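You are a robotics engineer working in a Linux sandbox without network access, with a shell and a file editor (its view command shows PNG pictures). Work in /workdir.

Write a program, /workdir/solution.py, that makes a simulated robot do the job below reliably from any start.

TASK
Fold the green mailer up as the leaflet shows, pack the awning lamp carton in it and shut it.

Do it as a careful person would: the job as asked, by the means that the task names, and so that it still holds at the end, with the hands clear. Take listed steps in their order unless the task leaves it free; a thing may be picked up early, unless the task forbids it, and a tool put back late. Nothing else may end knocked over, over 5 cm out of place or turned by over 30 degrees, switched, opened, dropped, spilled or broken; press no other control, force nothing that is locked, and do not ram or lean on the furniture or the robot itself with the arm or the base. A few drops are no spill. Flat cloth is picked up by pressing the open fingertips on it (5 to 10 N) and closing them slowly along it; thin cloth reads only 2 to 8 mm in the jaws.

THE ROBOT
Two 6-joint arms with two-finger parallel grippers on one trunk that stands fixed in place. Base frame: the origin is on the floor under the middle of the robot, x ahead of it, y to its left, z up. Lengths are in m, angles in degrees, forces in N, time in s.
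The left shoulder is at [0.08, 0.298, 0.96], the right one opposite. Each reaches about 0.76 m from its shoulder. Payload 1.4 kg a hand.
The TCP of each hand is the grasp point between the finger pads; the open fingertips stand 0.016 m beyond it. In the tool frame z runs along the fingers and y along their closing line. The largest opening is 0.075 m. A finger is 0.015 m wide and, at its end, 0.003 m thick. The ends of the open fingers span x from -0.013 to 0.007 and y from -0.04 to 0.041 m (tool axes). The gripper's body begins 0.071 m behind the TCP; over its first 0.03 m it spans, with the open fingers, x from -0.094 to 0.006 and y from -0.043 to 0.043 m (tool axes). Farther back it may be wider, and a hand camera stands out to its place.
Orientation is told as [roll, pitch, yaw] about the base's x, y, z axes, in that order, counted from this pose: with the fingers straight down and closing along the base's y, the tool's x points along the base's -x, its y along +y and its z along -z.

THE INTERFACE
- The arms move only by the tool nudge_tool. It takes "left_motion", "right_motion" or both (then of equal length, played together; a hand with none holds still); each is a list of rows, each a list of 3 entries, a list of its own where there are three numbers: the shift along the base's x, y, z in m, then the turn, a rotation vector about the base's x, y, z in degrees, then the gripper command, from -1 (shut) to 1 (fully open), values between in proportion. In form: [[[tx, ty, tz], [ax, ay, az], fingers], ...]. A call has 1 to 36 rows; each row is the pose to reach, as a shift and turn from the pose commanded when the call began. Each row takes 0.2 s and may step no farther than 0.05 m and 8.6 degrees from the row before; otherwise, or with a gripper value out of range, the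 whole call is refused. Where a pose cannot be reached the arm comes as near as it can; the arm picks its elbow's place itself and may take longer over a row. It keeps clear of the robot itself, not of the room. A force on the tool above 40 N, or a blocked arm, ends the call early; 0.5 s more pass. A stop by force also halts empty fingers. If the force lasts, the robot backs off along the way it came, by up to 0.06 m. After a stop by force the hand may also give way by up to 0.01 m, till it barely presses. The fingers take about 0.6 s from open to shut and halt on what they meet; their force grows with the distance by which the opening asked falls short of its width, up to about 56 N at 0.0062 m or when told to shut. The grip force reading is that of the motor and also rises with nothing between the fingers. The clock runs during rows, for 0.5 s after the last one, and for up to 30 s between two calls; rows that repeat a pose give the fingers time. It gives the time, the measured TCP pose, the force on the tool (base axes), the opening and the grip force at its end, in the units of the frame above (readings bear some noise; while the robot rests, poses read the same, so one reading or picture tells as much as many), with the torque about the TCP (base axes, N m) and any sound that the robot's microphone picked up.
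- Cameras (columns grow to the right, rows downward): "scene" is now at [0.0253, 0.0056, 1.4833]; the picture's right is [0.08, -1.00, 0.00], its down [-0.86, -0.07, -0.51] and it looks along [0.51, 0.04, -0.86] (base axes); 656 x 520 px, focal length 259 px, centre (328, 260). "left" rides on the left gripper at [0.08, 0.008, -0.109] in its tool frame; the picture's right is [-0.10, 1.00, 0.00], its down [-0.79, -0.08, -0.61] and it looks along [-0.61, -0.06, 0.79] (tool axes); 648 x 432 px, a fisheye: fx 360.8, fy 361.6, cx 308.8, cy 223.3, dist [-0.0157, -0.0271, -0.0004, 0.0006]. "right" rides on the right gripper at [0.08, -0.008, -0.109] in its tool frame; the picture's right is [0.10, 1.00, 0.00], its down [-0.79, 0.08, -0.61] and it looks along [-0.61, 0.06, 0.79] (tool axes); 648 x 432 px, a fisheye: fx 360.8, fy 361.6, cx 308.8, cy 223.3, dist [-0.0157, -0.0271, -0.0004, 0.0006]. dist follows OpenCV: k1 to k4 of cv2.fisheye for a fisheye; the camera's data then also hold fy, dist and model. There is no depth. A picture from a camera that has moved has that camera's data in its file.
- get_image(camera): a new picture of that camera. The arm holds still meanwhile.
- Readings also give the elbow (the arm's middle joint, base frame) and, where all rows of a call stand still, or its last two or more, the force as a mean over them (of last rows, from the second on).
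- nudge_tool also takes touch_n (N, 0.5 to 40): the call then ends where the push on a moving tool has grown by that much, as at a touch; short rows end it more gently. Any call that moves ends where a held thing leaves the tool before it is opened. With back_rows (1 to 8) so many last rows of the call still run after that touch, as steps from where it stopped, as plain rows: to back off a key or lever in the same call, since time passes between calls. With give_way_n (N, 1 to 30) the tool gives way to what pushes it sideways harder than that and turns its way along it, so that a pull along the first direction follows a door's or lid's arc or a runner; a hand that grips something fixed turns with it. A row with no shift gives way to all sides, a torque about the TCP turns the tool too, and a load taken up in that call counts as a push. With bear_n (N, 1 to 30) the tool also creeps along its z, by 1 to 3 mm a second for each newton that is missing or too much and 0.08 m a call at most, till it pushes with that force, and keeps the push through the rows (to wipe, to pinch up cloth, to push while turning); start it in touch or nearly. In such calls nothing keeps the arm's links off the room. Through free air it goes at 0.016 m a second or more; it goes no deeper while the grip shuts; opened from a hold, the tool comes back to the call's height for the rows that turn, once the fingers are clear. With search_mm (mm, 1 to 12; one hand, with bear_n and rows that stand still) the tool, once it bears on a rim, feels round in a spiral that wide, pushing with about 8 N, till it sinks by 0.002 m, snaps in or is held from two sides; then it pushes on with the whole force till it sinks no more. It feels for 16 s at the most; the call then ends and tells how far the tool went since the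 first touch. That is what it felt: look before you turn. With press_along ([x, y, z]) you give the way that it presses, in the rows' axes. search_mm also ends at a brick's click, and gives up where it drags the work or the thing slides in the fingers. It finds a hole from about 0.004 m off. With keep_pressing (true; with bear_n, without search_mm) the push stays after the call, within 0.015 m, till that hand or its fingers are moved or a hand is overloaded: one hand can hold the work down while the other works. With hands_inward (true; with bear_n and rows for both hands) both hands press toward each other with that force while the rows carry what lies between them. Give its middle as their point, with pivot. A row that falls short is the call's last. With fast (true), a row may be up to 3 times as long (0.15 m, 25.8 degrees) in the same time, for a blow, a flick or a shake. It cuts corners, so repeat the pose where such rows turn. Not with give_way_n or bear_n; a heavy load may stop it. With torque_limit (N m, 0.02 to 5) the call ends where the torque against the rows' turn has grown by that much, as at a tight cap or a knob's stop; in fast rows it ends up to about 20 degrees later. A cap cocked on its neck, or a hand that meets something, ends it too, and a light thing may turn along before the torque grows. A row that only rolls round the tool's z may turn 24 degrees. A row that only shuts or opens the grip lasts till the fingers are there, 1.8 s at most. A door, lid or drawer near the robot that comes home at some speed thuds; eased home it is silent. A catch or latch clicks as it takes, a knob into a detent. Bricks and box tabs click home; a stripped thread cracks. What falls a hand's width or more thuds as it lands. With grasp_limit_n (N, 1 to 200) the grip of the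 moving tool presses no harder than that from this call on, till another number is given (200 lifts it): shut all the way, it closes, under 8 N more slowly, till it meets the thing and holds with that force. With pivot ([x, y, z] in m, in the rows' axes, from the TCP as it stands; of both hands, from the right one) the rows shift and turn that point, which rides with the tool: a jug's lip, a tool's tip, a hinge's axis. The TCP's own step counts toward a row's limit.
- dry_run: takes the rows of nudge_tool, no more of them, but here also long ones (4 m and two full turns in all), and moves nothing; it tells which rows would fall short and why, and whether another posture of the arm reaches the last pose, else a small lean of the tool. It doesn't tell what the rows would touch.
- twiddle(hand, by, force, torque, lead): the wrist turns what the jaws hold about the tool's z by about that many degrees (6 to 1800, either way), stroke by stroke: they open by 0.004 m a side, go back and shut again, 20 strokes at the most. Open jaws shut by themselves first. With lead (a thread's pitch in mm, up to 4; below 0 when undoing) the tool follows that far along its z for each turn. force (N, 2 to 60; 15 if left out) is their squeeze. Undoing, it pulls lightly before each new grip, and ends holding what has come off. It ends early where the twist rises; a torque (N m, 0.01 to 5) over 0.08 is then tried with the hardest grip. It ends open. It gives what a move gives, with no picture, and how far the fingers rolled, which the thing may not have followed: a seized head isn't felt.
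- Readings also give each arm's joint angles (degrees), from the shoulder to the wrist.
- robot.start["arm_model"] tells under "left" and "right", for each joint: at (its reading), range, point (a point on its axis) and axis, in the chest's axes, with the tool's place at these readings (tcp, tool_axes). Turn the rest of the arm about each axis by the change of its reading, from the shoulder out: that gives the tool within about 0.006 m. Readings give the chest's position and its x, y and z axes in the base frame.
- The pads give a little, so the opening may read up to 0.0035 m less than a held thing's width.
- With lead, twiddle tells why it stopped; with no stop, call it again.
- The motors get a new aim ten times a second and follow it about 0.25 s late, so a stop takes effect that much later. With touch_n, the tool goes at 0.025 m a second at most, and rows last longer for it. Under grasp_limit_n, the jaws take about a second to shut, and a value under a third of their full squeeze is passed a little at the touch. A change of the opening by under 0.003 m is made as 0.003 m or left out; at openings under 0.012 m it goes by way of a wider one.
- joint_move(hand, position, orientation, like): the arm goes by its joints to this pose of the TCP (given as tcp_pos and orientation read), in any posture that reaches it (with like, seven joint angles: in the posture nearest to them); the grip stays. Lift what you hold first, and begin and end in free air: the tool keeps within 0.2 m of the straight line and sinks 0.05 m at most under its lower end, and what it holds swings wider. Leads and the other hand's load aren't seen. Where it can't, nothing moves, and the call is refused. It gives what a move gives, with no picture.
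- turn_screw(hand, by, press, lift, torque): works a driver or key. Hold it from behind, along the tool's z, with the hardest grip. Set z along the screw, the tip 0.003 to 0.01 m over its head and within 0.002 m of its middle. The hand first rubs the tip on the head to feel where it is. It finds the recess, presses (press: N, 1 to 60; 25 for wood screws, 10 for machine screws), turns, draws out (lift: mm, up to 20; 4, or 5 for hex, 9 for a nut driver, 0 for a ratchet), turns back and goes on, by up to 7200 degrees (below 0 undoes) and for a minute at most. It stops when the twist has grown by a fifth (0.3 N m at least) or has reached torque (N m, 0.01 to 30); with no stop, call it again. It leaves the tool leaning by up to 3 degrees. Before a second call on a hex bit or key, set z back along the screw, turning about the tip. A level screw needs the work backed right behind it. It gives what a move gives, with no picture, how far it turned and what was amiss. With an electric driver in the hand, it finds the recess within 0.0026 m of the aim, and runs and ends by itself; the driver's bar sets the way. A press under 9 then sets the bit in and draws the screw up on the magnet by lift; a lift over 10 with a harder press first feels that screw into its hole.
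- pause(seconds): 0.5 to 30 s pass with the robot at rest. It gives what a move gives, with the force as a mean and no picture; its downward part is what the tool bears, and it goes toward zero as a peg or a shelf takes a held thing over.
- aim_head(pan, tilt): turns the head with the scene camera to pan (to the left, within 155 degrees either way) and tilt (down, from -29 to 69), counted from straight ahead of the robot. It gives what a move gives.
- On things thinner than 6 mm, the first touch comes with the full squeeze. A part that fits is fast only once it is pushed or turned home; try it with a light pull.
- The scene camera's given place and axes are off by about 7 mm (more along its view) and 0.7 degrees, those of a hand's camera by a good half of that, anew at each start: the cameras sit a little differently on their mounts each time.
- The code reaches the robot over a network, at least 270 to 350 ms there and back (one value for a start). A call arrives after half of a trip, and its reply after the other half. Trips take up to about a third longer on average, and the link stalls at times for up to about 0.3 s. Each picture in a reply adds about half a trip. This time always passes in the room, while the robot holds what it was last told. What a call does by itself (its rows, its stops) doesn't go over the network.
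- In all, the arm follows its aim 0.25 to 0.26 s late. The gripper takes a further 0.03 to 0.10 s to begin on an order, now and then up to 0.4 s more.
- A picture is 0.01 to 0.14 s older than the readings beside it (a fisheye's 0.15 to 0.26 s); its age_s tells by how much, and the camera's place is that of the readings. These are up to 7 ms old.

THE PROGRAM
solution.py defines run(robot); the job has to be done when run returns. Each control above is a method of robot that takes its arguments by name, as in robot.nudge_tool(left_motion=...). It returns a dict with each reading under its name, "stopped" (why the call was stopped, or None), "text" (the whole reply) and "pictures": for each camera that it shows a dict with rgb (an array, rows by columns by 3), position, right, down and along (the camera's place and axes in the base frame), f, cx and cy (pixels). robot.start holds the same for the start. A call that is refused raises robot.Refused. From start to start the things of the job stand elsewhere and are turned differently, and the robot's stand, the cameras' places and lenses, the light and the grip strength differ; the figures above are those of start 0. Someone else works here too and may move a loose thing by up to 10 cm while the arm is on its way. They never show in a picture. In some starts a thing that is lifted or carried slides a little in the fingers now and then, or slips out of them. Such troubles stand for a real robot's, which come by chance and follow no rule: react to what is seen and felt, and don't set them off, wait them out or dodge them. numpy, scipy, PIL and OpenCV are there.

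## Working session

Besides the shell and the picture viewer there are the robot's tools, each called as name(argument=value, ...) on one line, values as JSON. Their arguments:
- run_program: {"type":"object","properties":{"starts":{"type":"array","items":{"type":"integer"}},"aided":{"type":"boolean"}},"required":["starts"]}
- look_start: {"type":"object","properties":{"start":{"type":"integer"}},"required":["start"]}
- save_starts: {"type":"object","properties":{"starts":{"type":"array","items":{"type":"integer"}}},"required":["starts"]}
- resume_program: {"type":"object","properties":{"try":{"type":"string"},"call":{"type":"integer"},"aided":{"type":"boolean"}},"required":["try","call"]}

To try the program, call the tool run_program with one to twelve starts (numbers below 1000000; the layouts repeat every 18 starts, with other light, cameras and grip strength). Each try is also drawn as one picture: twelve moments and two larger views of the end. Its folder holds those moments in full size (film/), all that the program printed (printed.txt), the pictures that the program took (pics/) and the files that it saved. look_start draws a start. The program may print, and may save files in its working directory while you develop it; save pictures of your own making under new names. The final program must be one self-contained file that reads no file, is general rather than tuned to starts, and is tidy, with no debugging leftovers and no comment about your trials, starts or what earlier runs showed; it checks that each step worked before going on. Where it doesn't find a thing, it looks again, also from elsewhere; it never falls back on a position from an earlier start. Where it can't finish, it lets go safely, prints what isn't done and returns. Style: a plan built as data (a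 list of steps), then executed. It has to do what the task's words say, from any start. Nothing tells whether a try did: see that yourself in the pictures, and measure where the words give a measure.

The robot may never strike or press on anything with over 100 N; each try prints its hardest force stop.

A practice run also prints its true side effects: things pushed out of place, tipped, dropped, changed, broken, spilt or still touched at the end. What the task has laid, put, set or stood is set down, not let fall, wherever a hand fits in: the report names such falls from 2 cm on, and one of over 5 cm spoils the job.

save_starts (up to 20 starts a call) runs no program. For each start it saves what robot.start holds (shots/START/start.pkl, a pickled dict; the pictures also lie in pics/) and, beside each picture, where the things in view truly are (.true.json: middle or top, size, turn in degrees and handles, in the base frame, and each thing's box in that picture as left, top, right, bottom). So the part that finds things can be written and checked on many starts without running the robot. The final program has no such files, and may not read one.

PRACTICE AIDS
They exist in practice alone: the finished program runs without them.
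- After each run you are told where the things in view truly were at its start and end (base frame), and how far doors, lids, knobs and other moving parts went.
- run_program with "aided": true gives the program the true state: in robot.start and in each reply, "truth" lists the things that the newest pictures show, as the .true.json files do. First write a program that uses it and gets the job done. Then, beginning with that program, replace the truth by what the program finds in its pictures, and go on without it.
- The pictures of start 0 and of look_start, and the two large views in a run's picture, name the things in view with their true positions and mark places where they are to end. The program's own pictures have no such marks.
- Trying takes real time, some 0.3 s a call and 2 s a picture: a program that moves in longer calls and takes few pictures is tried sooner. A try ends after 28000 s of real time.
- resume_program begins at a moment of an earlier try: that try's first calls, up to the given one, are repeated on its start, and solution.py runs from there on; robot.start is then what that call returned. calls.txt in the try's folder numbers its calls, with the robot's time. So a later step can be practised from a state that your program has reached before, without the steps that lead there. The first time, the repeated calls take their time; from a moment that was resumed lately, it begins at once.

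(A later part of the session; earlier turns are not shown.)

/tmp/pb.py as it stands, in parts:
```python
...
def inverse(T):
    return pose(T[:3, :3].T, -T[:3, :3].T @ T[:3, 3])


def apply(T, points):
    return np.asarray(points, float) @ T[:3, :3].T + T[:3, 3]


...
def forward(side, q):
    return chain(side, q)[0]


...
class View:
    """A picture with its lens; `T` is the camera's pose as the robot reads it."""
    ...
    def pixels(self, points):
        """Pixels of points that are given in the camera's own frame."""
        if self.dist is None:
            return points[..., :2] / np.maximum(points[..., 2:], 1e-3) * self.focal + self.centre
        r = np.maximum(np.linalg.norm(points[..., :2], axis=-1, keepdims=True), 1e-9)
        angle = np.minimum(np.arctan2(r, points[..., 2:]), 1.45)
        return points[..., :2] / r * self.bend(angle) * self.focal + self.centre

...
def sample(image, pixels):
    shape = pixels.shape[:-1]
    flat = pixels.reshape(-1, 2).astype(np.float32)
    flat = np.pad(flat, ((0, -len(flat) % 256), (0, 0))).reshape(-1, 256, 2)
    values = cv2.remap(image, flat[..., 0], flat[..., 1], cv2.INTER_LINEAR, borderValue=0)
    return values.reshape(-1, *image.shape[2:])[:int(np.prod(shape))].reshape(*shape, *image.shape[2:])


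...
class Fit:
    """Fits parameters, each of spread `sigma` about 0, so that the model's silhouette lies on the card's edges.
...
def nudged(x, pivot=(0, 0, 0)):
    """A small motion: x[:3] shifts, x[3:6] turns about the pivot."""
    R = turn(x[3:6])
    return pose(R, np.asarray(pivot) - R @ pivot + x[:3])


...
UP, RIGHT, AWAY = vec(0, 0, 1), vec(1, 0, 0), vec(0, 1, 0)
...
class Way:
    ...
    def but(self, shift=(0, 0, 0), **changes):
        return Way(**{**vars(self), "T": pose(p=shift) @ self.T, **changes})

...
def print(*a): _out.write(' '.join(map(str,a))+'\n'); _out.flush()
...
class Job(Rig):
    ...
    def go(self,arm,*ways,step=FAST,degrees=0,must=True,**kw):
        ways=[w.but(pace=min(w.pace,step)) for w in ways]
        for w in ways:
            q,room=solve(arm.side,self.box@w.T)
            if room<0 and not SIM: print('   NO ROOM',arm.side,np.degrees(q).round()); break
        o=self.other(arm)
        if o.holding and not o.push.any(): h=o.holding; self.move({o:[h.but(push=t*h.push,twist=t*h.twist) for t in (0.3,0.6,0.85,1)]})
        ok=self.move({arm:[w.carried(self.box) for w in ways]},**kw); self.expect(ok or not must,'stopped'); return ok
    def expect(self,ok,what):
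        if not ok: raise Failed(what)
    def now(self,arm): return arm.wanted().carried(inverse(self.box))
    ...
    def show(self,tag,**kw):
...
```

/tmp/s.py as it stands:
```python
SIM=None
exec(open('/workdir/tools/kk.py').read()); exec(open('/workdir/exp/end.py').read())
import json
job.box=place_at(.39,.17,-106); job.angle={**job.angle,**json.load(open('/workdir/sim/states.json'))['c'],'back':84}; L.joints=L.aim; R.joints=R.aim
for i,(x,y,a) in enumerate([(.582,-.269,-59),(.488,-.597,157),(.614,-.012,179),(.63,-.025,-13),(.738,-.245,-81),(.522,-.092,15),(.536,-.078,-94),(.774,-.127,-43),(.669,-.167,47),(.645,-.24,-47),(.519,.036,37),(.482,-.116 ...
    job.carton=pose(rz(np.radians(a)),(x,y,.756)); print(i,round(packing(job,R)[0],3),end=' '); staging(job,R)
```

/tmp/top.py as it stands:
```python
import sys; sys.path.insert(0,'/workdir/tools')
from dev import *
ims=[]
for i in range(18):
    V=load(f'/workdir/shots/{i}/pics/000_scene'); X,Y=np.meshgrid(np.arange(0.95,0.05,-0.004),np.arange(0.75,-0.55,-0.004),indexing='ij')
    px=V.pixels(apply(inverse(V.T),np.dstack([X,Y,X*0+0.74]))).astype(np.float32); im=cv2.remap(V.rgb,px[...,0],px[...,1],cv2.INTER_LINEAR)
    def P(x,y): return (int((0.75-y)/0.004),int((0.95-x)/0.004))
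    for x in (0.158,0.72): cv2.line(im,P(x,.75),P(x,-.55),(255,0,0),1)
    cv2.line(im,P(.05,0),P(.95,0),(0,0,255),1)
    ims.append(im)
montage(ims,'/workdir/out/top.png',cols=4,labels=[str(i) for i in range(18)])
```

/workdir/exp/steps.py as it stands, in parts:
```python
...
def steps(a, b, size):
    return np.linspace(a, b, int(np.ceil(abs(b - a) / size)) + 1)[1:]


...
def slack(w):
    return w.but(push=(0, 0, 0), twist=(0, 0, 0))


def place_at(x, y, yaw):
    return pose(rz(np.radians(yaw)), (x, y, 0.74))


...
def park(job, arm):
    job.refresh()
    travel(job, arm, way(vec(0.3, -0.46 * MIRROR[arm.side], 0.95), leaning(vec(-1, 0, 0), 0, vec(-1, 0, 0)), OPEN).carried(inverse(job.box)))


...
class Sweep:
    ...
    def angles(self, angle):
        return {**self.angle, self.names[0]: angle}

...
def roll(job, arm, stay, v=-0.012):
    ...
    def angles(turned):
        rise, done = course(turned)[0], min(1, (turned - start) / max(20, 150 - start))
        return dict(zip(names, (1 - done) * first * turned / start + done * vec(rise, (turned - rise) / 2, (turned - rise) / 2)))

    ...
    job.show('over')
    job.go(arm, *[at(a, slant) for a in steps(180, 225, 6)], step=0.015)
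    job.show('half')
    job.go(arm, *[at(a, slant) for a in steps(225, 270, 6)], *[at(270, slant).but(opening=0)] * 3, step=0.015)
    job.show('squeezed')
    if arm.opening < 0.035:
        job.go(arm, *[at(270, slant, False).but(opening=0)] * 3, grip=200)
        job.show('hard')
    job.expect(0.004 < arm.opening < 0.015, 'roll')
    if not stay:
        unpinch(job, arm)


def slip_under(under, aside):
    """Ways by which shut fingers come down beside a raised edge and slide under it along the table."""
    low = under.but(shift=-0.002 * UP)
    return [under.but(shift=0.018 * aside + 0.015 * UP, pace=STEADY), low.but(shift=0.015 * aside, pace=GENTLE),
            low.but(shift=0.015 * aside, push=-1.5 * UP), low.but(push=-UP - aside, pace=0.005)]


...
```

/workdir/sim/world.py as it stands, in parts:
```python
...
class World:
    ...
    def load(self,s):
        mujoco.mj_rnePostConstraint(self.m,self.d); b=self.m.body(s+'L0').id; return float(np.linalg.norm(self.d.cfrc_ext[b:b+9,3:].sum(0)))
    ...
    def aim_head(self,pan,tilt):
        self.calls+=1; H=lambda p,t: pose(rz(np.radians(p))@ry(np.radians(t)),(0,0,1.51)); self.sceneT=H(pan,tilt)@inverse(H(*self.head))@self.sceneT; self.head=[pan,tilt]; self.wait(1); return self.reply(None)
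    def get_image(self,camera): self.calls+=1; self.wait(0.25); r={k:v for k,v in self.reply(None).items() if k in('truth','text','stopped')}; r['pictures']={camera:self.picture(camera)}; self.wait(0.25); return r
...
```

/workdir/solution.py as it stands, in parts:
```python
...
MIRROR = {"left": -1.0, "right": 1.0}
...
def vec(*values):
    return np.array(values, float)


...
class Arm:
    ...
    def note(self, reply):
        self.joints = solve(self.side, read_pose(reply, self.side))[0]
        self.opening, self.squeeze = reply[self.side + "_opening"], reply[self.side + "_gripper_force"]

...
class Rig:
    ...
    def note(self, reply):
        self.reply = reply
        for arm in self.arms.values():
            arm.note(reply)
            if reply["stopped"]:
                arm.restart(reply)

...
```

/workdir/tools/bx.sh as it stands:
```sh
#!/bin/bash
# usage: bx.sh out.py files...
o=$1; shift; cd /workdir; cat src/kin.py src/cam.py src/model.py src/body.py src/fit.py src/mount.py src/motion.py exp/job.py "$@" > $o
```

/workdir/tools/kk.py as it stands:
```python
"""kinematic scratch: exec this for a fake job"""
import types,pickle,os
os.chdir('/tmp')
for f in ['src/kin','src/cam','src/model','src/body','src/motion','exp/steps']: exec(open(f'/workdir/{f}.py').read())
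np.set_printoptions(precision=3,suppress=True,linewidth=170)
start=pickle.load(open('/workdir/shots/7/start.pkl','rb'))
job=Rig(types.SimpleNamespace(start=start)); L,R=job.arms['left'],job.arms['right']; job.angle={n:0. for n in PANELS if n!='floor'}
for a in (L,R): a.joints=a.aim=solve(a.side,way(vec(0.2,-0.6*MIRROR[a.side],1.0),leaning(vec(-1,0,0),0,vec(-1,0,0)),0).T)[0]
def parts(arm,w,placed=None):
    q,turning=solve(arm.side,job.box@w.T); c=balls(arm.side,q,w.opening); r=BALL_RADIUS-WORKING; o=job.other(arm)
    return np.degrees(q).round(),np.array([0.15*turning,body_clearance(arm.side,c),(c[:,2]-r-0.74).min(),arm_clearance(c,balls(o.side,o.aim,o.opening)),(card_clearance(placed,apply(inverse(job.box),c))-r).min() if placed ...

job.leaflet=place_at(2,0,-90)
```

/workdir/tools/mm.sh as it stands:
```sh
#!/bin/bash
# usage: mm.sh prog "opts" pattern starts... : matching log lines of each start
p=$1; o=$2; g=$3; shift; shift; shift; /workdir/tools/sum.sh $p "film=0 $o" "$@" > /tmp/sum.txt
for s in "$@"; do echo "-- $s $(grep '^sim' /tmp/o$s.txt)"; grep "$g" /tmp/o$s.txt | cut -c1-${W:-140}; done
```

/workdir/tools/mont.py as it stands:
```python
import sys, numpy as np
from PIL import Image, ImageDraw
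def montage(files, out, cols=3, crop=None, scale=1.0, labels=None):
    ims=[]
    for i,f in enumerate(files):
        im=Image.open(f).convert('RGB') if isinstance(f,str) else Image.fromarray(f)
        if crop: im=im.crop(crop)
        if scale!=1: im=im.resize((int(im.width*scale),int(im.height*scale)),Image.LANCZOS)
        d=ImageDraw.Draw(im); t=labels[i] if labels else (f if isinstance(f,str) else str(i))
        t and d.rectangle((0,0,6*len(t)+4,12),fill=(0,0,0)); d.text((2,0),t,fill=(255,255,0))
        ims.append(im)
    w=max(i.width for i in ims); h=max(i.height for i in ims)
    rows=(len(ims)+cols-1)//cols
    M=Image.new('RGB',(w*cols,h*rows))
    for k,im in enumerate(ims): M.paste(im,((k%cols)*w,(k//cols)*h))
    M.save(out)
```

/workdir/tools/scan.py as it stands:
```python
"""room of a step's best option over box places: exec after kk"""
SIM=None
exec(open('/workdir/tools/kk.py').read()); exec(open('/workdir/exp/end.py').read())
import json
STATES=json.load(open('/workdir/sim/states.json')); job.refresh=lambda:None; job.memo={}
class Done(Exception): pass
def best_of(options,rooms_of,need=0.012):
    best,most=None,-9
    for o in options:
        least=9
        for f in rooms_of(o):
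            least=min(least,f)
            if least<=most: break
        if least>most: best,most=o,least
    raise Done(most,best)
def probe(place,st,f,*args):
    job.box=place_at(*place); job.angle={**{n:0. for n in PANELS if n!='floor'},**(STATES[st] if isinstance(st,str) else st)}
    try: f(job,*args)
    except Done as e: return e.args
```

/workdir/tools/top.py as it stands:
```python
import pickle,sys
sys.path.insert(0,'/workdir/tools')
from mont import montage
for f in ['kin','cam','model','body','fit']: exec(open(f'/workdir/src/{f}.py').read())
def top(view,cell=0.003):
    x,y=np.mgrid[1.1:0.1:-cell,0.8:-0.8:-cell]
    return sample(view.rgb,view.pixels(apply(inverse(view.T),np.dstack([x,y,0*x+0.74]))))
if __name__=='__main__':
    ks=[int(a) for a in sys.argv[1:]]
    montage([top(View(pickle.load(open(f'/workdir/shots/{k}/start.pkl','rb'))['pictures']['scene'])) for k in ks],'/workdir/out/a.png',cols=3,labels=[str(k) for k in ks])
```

```bash
cd /workdir; python3 - <<'E'
import pickle,re,sys
sys.path.insert(0,'tools')
from mont import montage
d=pickle.load(open('runs/035_start25/log.pkl','rb'))['log']
P={e['call']:e['r']['pictures'] for e in d if e['r'].get('pictures')}
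print([(c,list(p)) for c,p in P.items() if c>236])
montage([P[254]['right']['rgb'],P[255]['left']['rgb'],P[275]['left']['rgb'],P[276]['right']['rgb']],'out/a.png',cols=2,labels=['254 r','255 l','275 l','276 r'],scale=1.25)
print([t for t in d[-1]['r']['truth'] if 'inner' in t['name'] or 'top' in t['name']])
print(d[-2]['r']['text'])
E
```

```text
[(237, ['scene']), (239, ['scene']), (240, ['left']), (241, ['right']), (243, ['scene']), (245, ['scene']), (247, ['scene']), (249, ['scene']), (251, ['scene']), (253, ['scene']), (254, ['right']), (255, ['left']), (257, ['scene']), (259, ['scene']), (261, ['scene']), (263, ['scene']), (265, ['scene']), (269, ['scene']), (271, ['scene']), (274, ['scene']), (275, ['left']), (276, ['right']), (278, ['scene'])]
[{'name': 'green mailer right inner wall', 'centre': [0.352, 0.236, 0.777], 'handles': [[0.351, 0.241, 0.755]], 'moves': 'turns', 'axis': [-0.99, -0.16, 0.0], 'pivot': [0.353, 0.229, 0.808], 'now': 121.0, 'shut_open': [90.0, 0.0]}, {'name': 'green mailer right wall top', 'centre': [0.353, 0.226, 0.805], 'moves': 'turns', 'axis': [-0.99, -0.16, 0.0], 'pivot': [0.354, 0.224, 0.803], 'now': 58.5, 'shut_open': [90.0, 0.0]}, {'name': 'green mailer left wall top', 'centre': [0.321, 0.428, 0.852], 'moves': 'turns', 'axis': [0.99, 0.16, 0.0], 'pivot': [0.32, 0.432, 0.852], 'now': 69.6, 'shut_open': [90.0, 0.0]}, {'name': 'green mailer left inner wall', 'centre': [0.32, 0.431, 0.822], 'handles': [[0.319, 0.435, 0.799]], 'moves': 'turns', 'axis': [0.99, 0.16, 0.0], 'pivot': [0.321, 0.425, 0.853], 'now': 108.2, 'shut_open': [90.0, 0.0]}]
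time_s: 560.4
left_tcp_pos: [0.3642, 0.4131, 0.9016]
left_orientation: [-17.1, -21.6, 0.0]
left_wrist_force: [-1.3, -0.3, 0.5]
left_moment: [0.06, -0.18, 0.06]
left_opening: 0.0746
left_gripper_force: 0.2
left_joint angles: [-29.5, 12.4, 0.0, 109.8, 47.5, 64.6, -30.4]
left_elbow: [0.127, 0.3377, 1.2179]
right_tcp_pos: [0.331, 0.2298, 0.7954]
right_orientation: [18.4, -23.4, 0.6]
right_wrist_force: [-1.5, -1.6, 3.4]
right_moment: [-0.29, -0.05, -0.22]
right_opening: 0.008
right_gripper_force: 54.8
right_joint angles: [62.4, 64.0, 0.0, 51.7, 36.6, 100.5, 55.3]
right_elbow: [0.179, -0.0721, 1.0758]
right joints allow a turn about the tool's z of: [60.0, -180.0]
chest position: [-0.0001, -0.0002, 0.9601]
chest axes: [[1.0, 0.0, 0.0001], [0.0, 1.0, 0.0001], [-0.0001, -0.0001, 1.0]]
head pan, tilt: [20.0, 60.0]
stops so far: 1, the hardest at 40 N
stopped in row 14 (right hand): the force on the tool passed its limit at 40 N (the readings are from after the stop); the commanded pose is now the measured one
```

View /workdir/out/a.png

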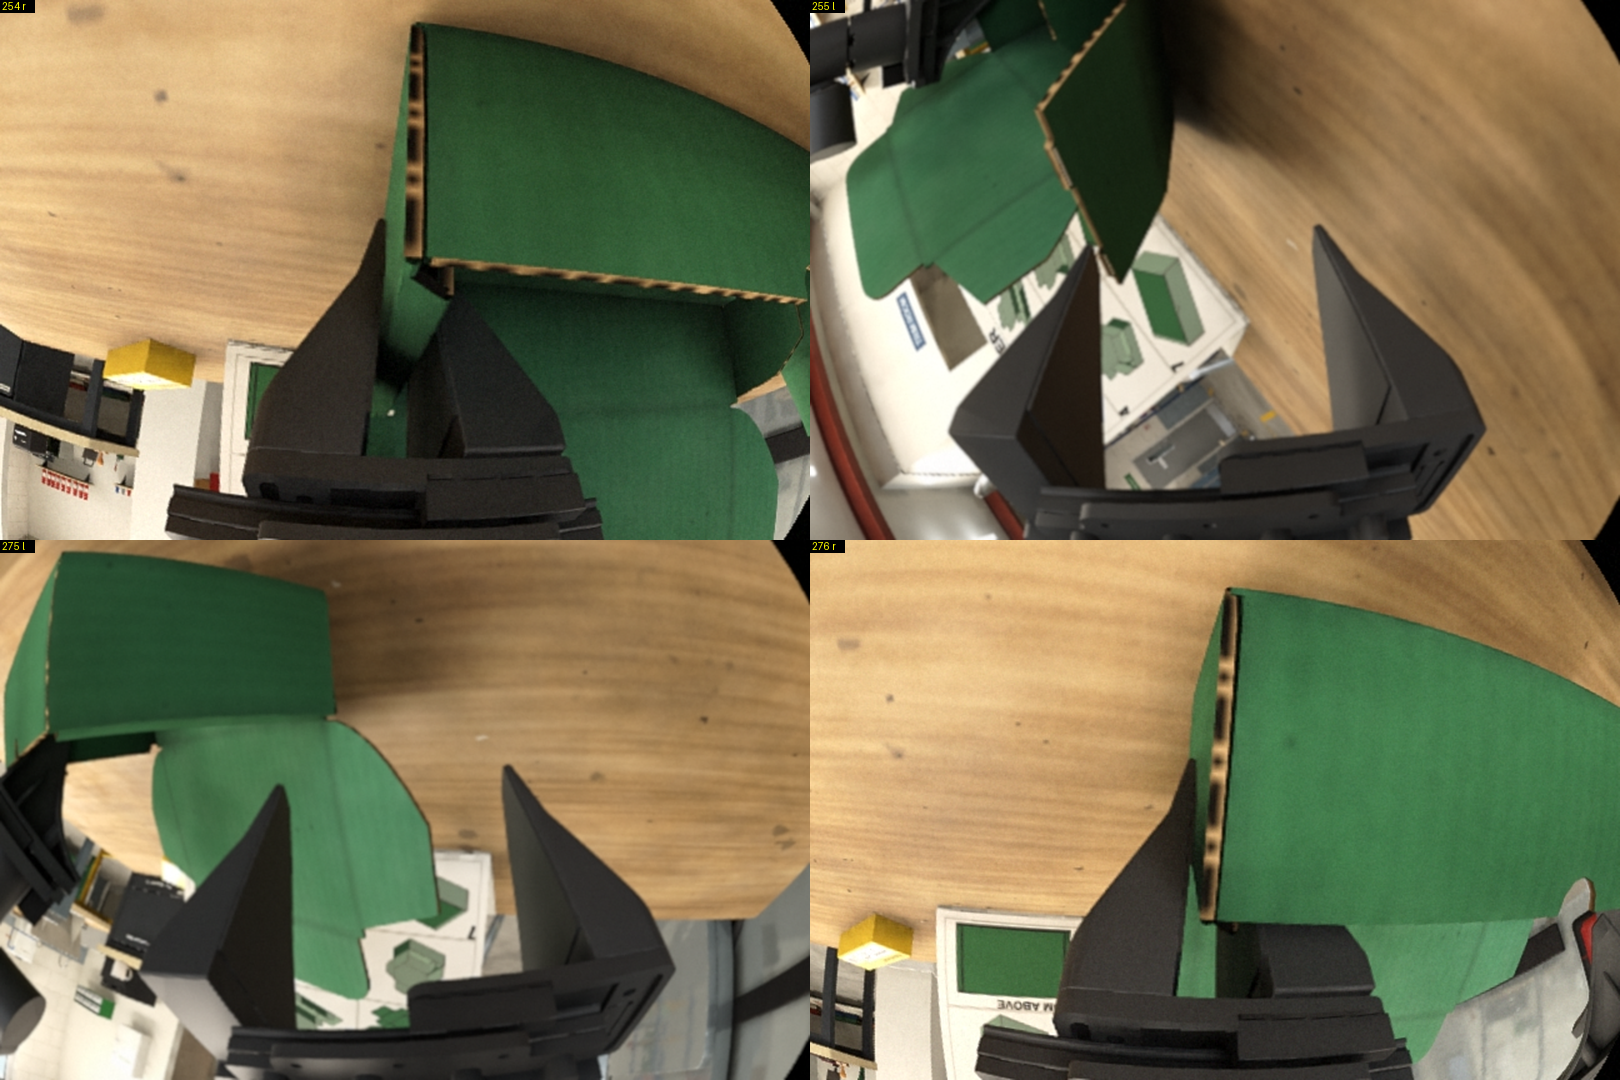

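```bash
cd /workdir; cat > /tmp/r1.py <<'E'
exec(open('/workdir/tools/top.py').read().split("if __name__")[0])
D=pickle.load(open('/workdir/runs/035_start25/log.pkl','rb')); d=D['log']
ims=[];lab=[]
for i,e in enumerate(d):
    for s,p in (e['r'].get('pictures') or {}).items():
        if s!='scene' and e['call']<232:
            st=pickle.loads(D['states'][e['call']])[s]; V=View(p); C=inverse(forward(s,st['joints']+st['offset'])@st['mount'])@e['box']
            F=Fit([(V,lambda x:nudged(x)@C)],lambda x:e['angles'],[0.003]*3+[0.02]*3,reaches=(12,6,3)); C=nudged(F.x)@C
            cam=inverse(C)[:3,3]
            for sg in (-1,1):
                dist=np.linalg.norm(cam-(sg*.1,0,0))
                if dist<0.26 and F.count>60:
                    v,u=np.mgrid[0.07:-0.07:-0.00025,0.085:0.12:0.00025]
                    im=sample(V.rgb,V.pixels(apply(C,np.dstack([u*sg,v,0*u+0.003])))).copy()
                    for t in (0.095,0.1,0.105,0.1083): im[::8,round((t-0.085)/0.00025)]=(255,0,0)
                    ims.append(im); lab.append(f"{e['call']}{s[0]}{sg} {F.count} {cam[0]-sg*.1:.2f}")
montage(ims[:24],'/workdir/out/a.png',cols=12,labels=lab); print(len(ims))
E
python3 /tmp/r1.py
```

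```text
10
```

View /workdir/out/a.png

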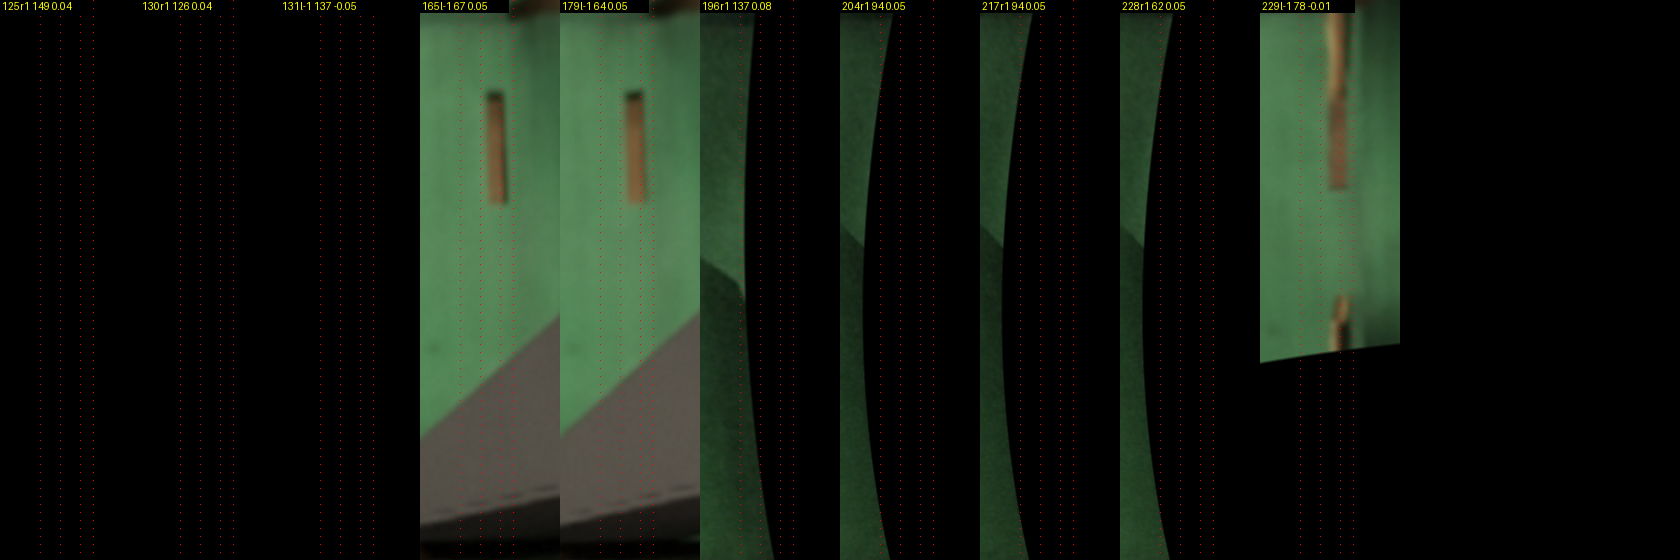

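```bash
cd /workdir; python3 - <<'E'
s=open('exp/steps.py').read()
s=s.replace('''    job.expect(0.004 < arm.opening < 0.015, 'roll')
    if not stay:''','''    job.expect(0.004 < arm.opening < 0.015, 'roll')
    seat(job, arm)
    if not stay:''')
s=s.replace('''def slip_under(''','''def seat(job, arm):
    """With a light grip the hand slides down the doubled wall, till the tabs sink into their slots."""
    here = slack(job.now(arm))
    for grip, force in ((6, 7), (4, 7), (10, 13), (20, 18), (6, 13)):
        job.go(arm, *[here.but(push=-f * force * UP, shift=-0.006 * f * UP) for f in (0, 0, 0.25, 0.5, 0.75, 1, 1, 1)], grip=grip)
        print('   seat', grip, force, [job.angles[arm.side + n] for n in (' outer', ' top', ' inner')], arm.opening, arm.squeeze)
        if job.angles[arm.side + ' top'] > 84:
            break
    job.go(arm, *[here.but(push=-4 * UP, shift=-0.003 * UP)] * 2, grip=200)
    job.show('seated')
    job.expect(job.angles[arm.side + ' top'] > 80, 'seat')


def slip_under(''')
open('exp/steps.py','w').write(s)
E
cat > /tmp/k8.py <<'E'
exec(open('/workdir/tools/scan.py').read())
P={0:(.394,.272,-82),1:(.399,-.088,-133),2:(.342,.139,-78),3:(.388,.231,-101),4:(.422,.079,-110),5:(.271,.166,-77),6:(.261,.07,-108),7:(.347,.2,-88),8:(.274,.272,-112),9:(.292,.256,-86),10:(.277,.268,-63),11:(.288,.057,-103),12:(.322,.23,-70),13:(.307,.184,-85),14:(.248,.164,-89),15:(.406,.09,-52),16:(.32,.164,-64),17:(.394,.292,-61),'W':(.295,.17,-90),'W2':(.295,.2,-90)}
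for k,p in P.items():
    W1=place_at(min(.41,max(.295,p[0])),.17,-90) if k!=1 else place_at(.42,-.12,-110)
    row=[]
    for n in ('left inner','right inner','left back ear','right back ear'):
        a=[probe(p,{},pry_option,x,n)[0] for x in (L,R)]; d=probe(p,{},drag,job.arms[n.split()[0]],n,W1)[0]
        row.append('%4d%4d |%4d'%tuple(np.round(np.array([*a,d])*1e3)))
    print(f'{k:>3}','     '.join(row))
E
python3 /tmp/k8.py
```

```text
  0   37-404 |  57       37  13 |  59       37-358 |  58       37-156 |  40
  1   36-130 |  45      -27   3 |   5       24 -42 |  23       14  37 |  58
  2   28-163 |  28       32  37 |  53       37-133 |  60       37  25 |  57
  3   37-440 |  56       34   0 |  55       37-344 |  55       37-129 |  55
  4   37-267 |  57       31  32 |  52       37-186 |  52       34  22 |  55
  5  -19-186 |   5       18  23 |  34       32-138 |  50       37  28 |  60
  6   28-171 |  34      -45 -31 |   5       37 -73 |  60       26  14 |  34
  7   33-305 |  52       34  22 |  57       37-242 |  58       37 -54 |  58
  8   30-490 |  22      -24 -71 |   3       37-361 |  58       30-135 |  34
  9   12-373 |  34       21 -23 |  34       37-295 |  58       37 -93 |  56
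 10  -23-262 |  21       32  25 |  27       28-244 |  24       37 -75 |  46
 11   30-146 |  34      -29 -23 |   5       37 -63 |  60       31  32 |  53
 12  -17-248 |  25       37  34 |  43       37-224 |  56       37 -55 |  49
 13   17-256 |  29       28  20 |  44       37-194 |  58       37  15 |  60
 14  -20-236 |   6      -31 -21 |   5       32-155 |  56       32   2 |  56
 15   19 -19 |   9     -118  37 |  50       37 -18 |  58      -40  25 |  30
 16  -19-122 |  -9       36  37 |  41       35-118 |  53       37  24 |  52
 17   28-301 |  38       37  15 |  46       37-318 |  58       37-162 | -42
  W   24-256 |  34       14   9 |  34       37-182 |  60       37  23 |  60
 W2   24-302 |  34       14  -3 |  34       37-223 |  58       37  -6 |  60
```

```bash
cd /workdir; python3 - <<'E'
s=open('exp/steps.py').read()
s=s.replace("vec(0.3, -0.46 * MIRROR[arm.side], 0.95)","vec(0.23, -0.52 * MIRROR[arm.side], 0.94)")
open('exp/steps.py','w').write(s)
E
cat > exp/survey.py <<'E'
def main(job):
    job.leaflet=place_at(2,0,-90)
    for a in job.arms.values(): park(job,a)
    job.note(job.robot.aim_head(pan=0,tilt=58))
    for c in ('scene','left','right'): job.note(job.robot.get_image(camera=c))
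    job.show('parked')
E
tools/bx.sh /tmp/s.py exp/steps.py exp/survey.py; sed -i 's/job.note(job.robot.aim_head.*/pass/; s/^    for c in (.scene.,.left.,.right.): job.note.*//' /tmp/s.py; tools/mm.sh /tmp/s.py "film=0" "parked\|TEXT\|spare\|Error" 0 1 6 7 8 10 12 17| cut -c1-150; tools/bx.sh solution.py exp/steps.py exp/survey.py
```

```text
-- 0 sim 5 real 1 {'k': 1.12, 'mu_f': 0.52, 'mu_c': 0.42, 'sett': 0.58}
[2] parked 4s @394,272,-82 l[-259,-138,197]w75 
-- 1 sim 4 real 1 {'k': 1.06, 'mu_f': 0.61, 'mu_c': 0.43, 'sett': 0.6}
[2] parked 4s @399,-88,-133  
-- 6 sim 5 real 1 {'k': 1.07, 'mu_f': 0.53, 'mu_c': 0.45, 'sett': 0.59}
[2] parked 5s @261,70,-108 l[-406,-166,199]w75 r[563,164,199]w75 
-- 7 sim 7 real 1 {'k': 1.11, 'mu_f': 0.61, 'mu_c': 0.48, 'sett': 0.58}
[2] parked 6s @347,200,-88 r[712,-144,200]w75 
-- 8 sim 6 real 1 {'k': 0.96, 'mu_f': 0.62, 'mu_c': 0.45, 'sett': 0.6}
[2] parked 6s @274,272,-112  
-- 10 sim 4 real 1 {'k': 1.28, 'mu_f': 0.51, 'mu_c': 0.49, 'sett': 0.58}
[2] parked 4s @277,268,-63 l[-234,62,198]w75 r[694,-388,196]w75 
-- 12 sim 5 real 1 {'k': 0.93, 'mu_f': 0.61, 'mu_c': 0.44, 'sett': 0.58}
[2] parked 4s @322,230,-70 r[658,-352,199]w75 
-- 17 sim 5 real 1 {'k': 1.22, 'mu_f': 0.5, 'mu_c': 0.46, 'sett': 0.59}
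[2] parked 4s @394,292,-61 l[-272,-17,199]w75 
```

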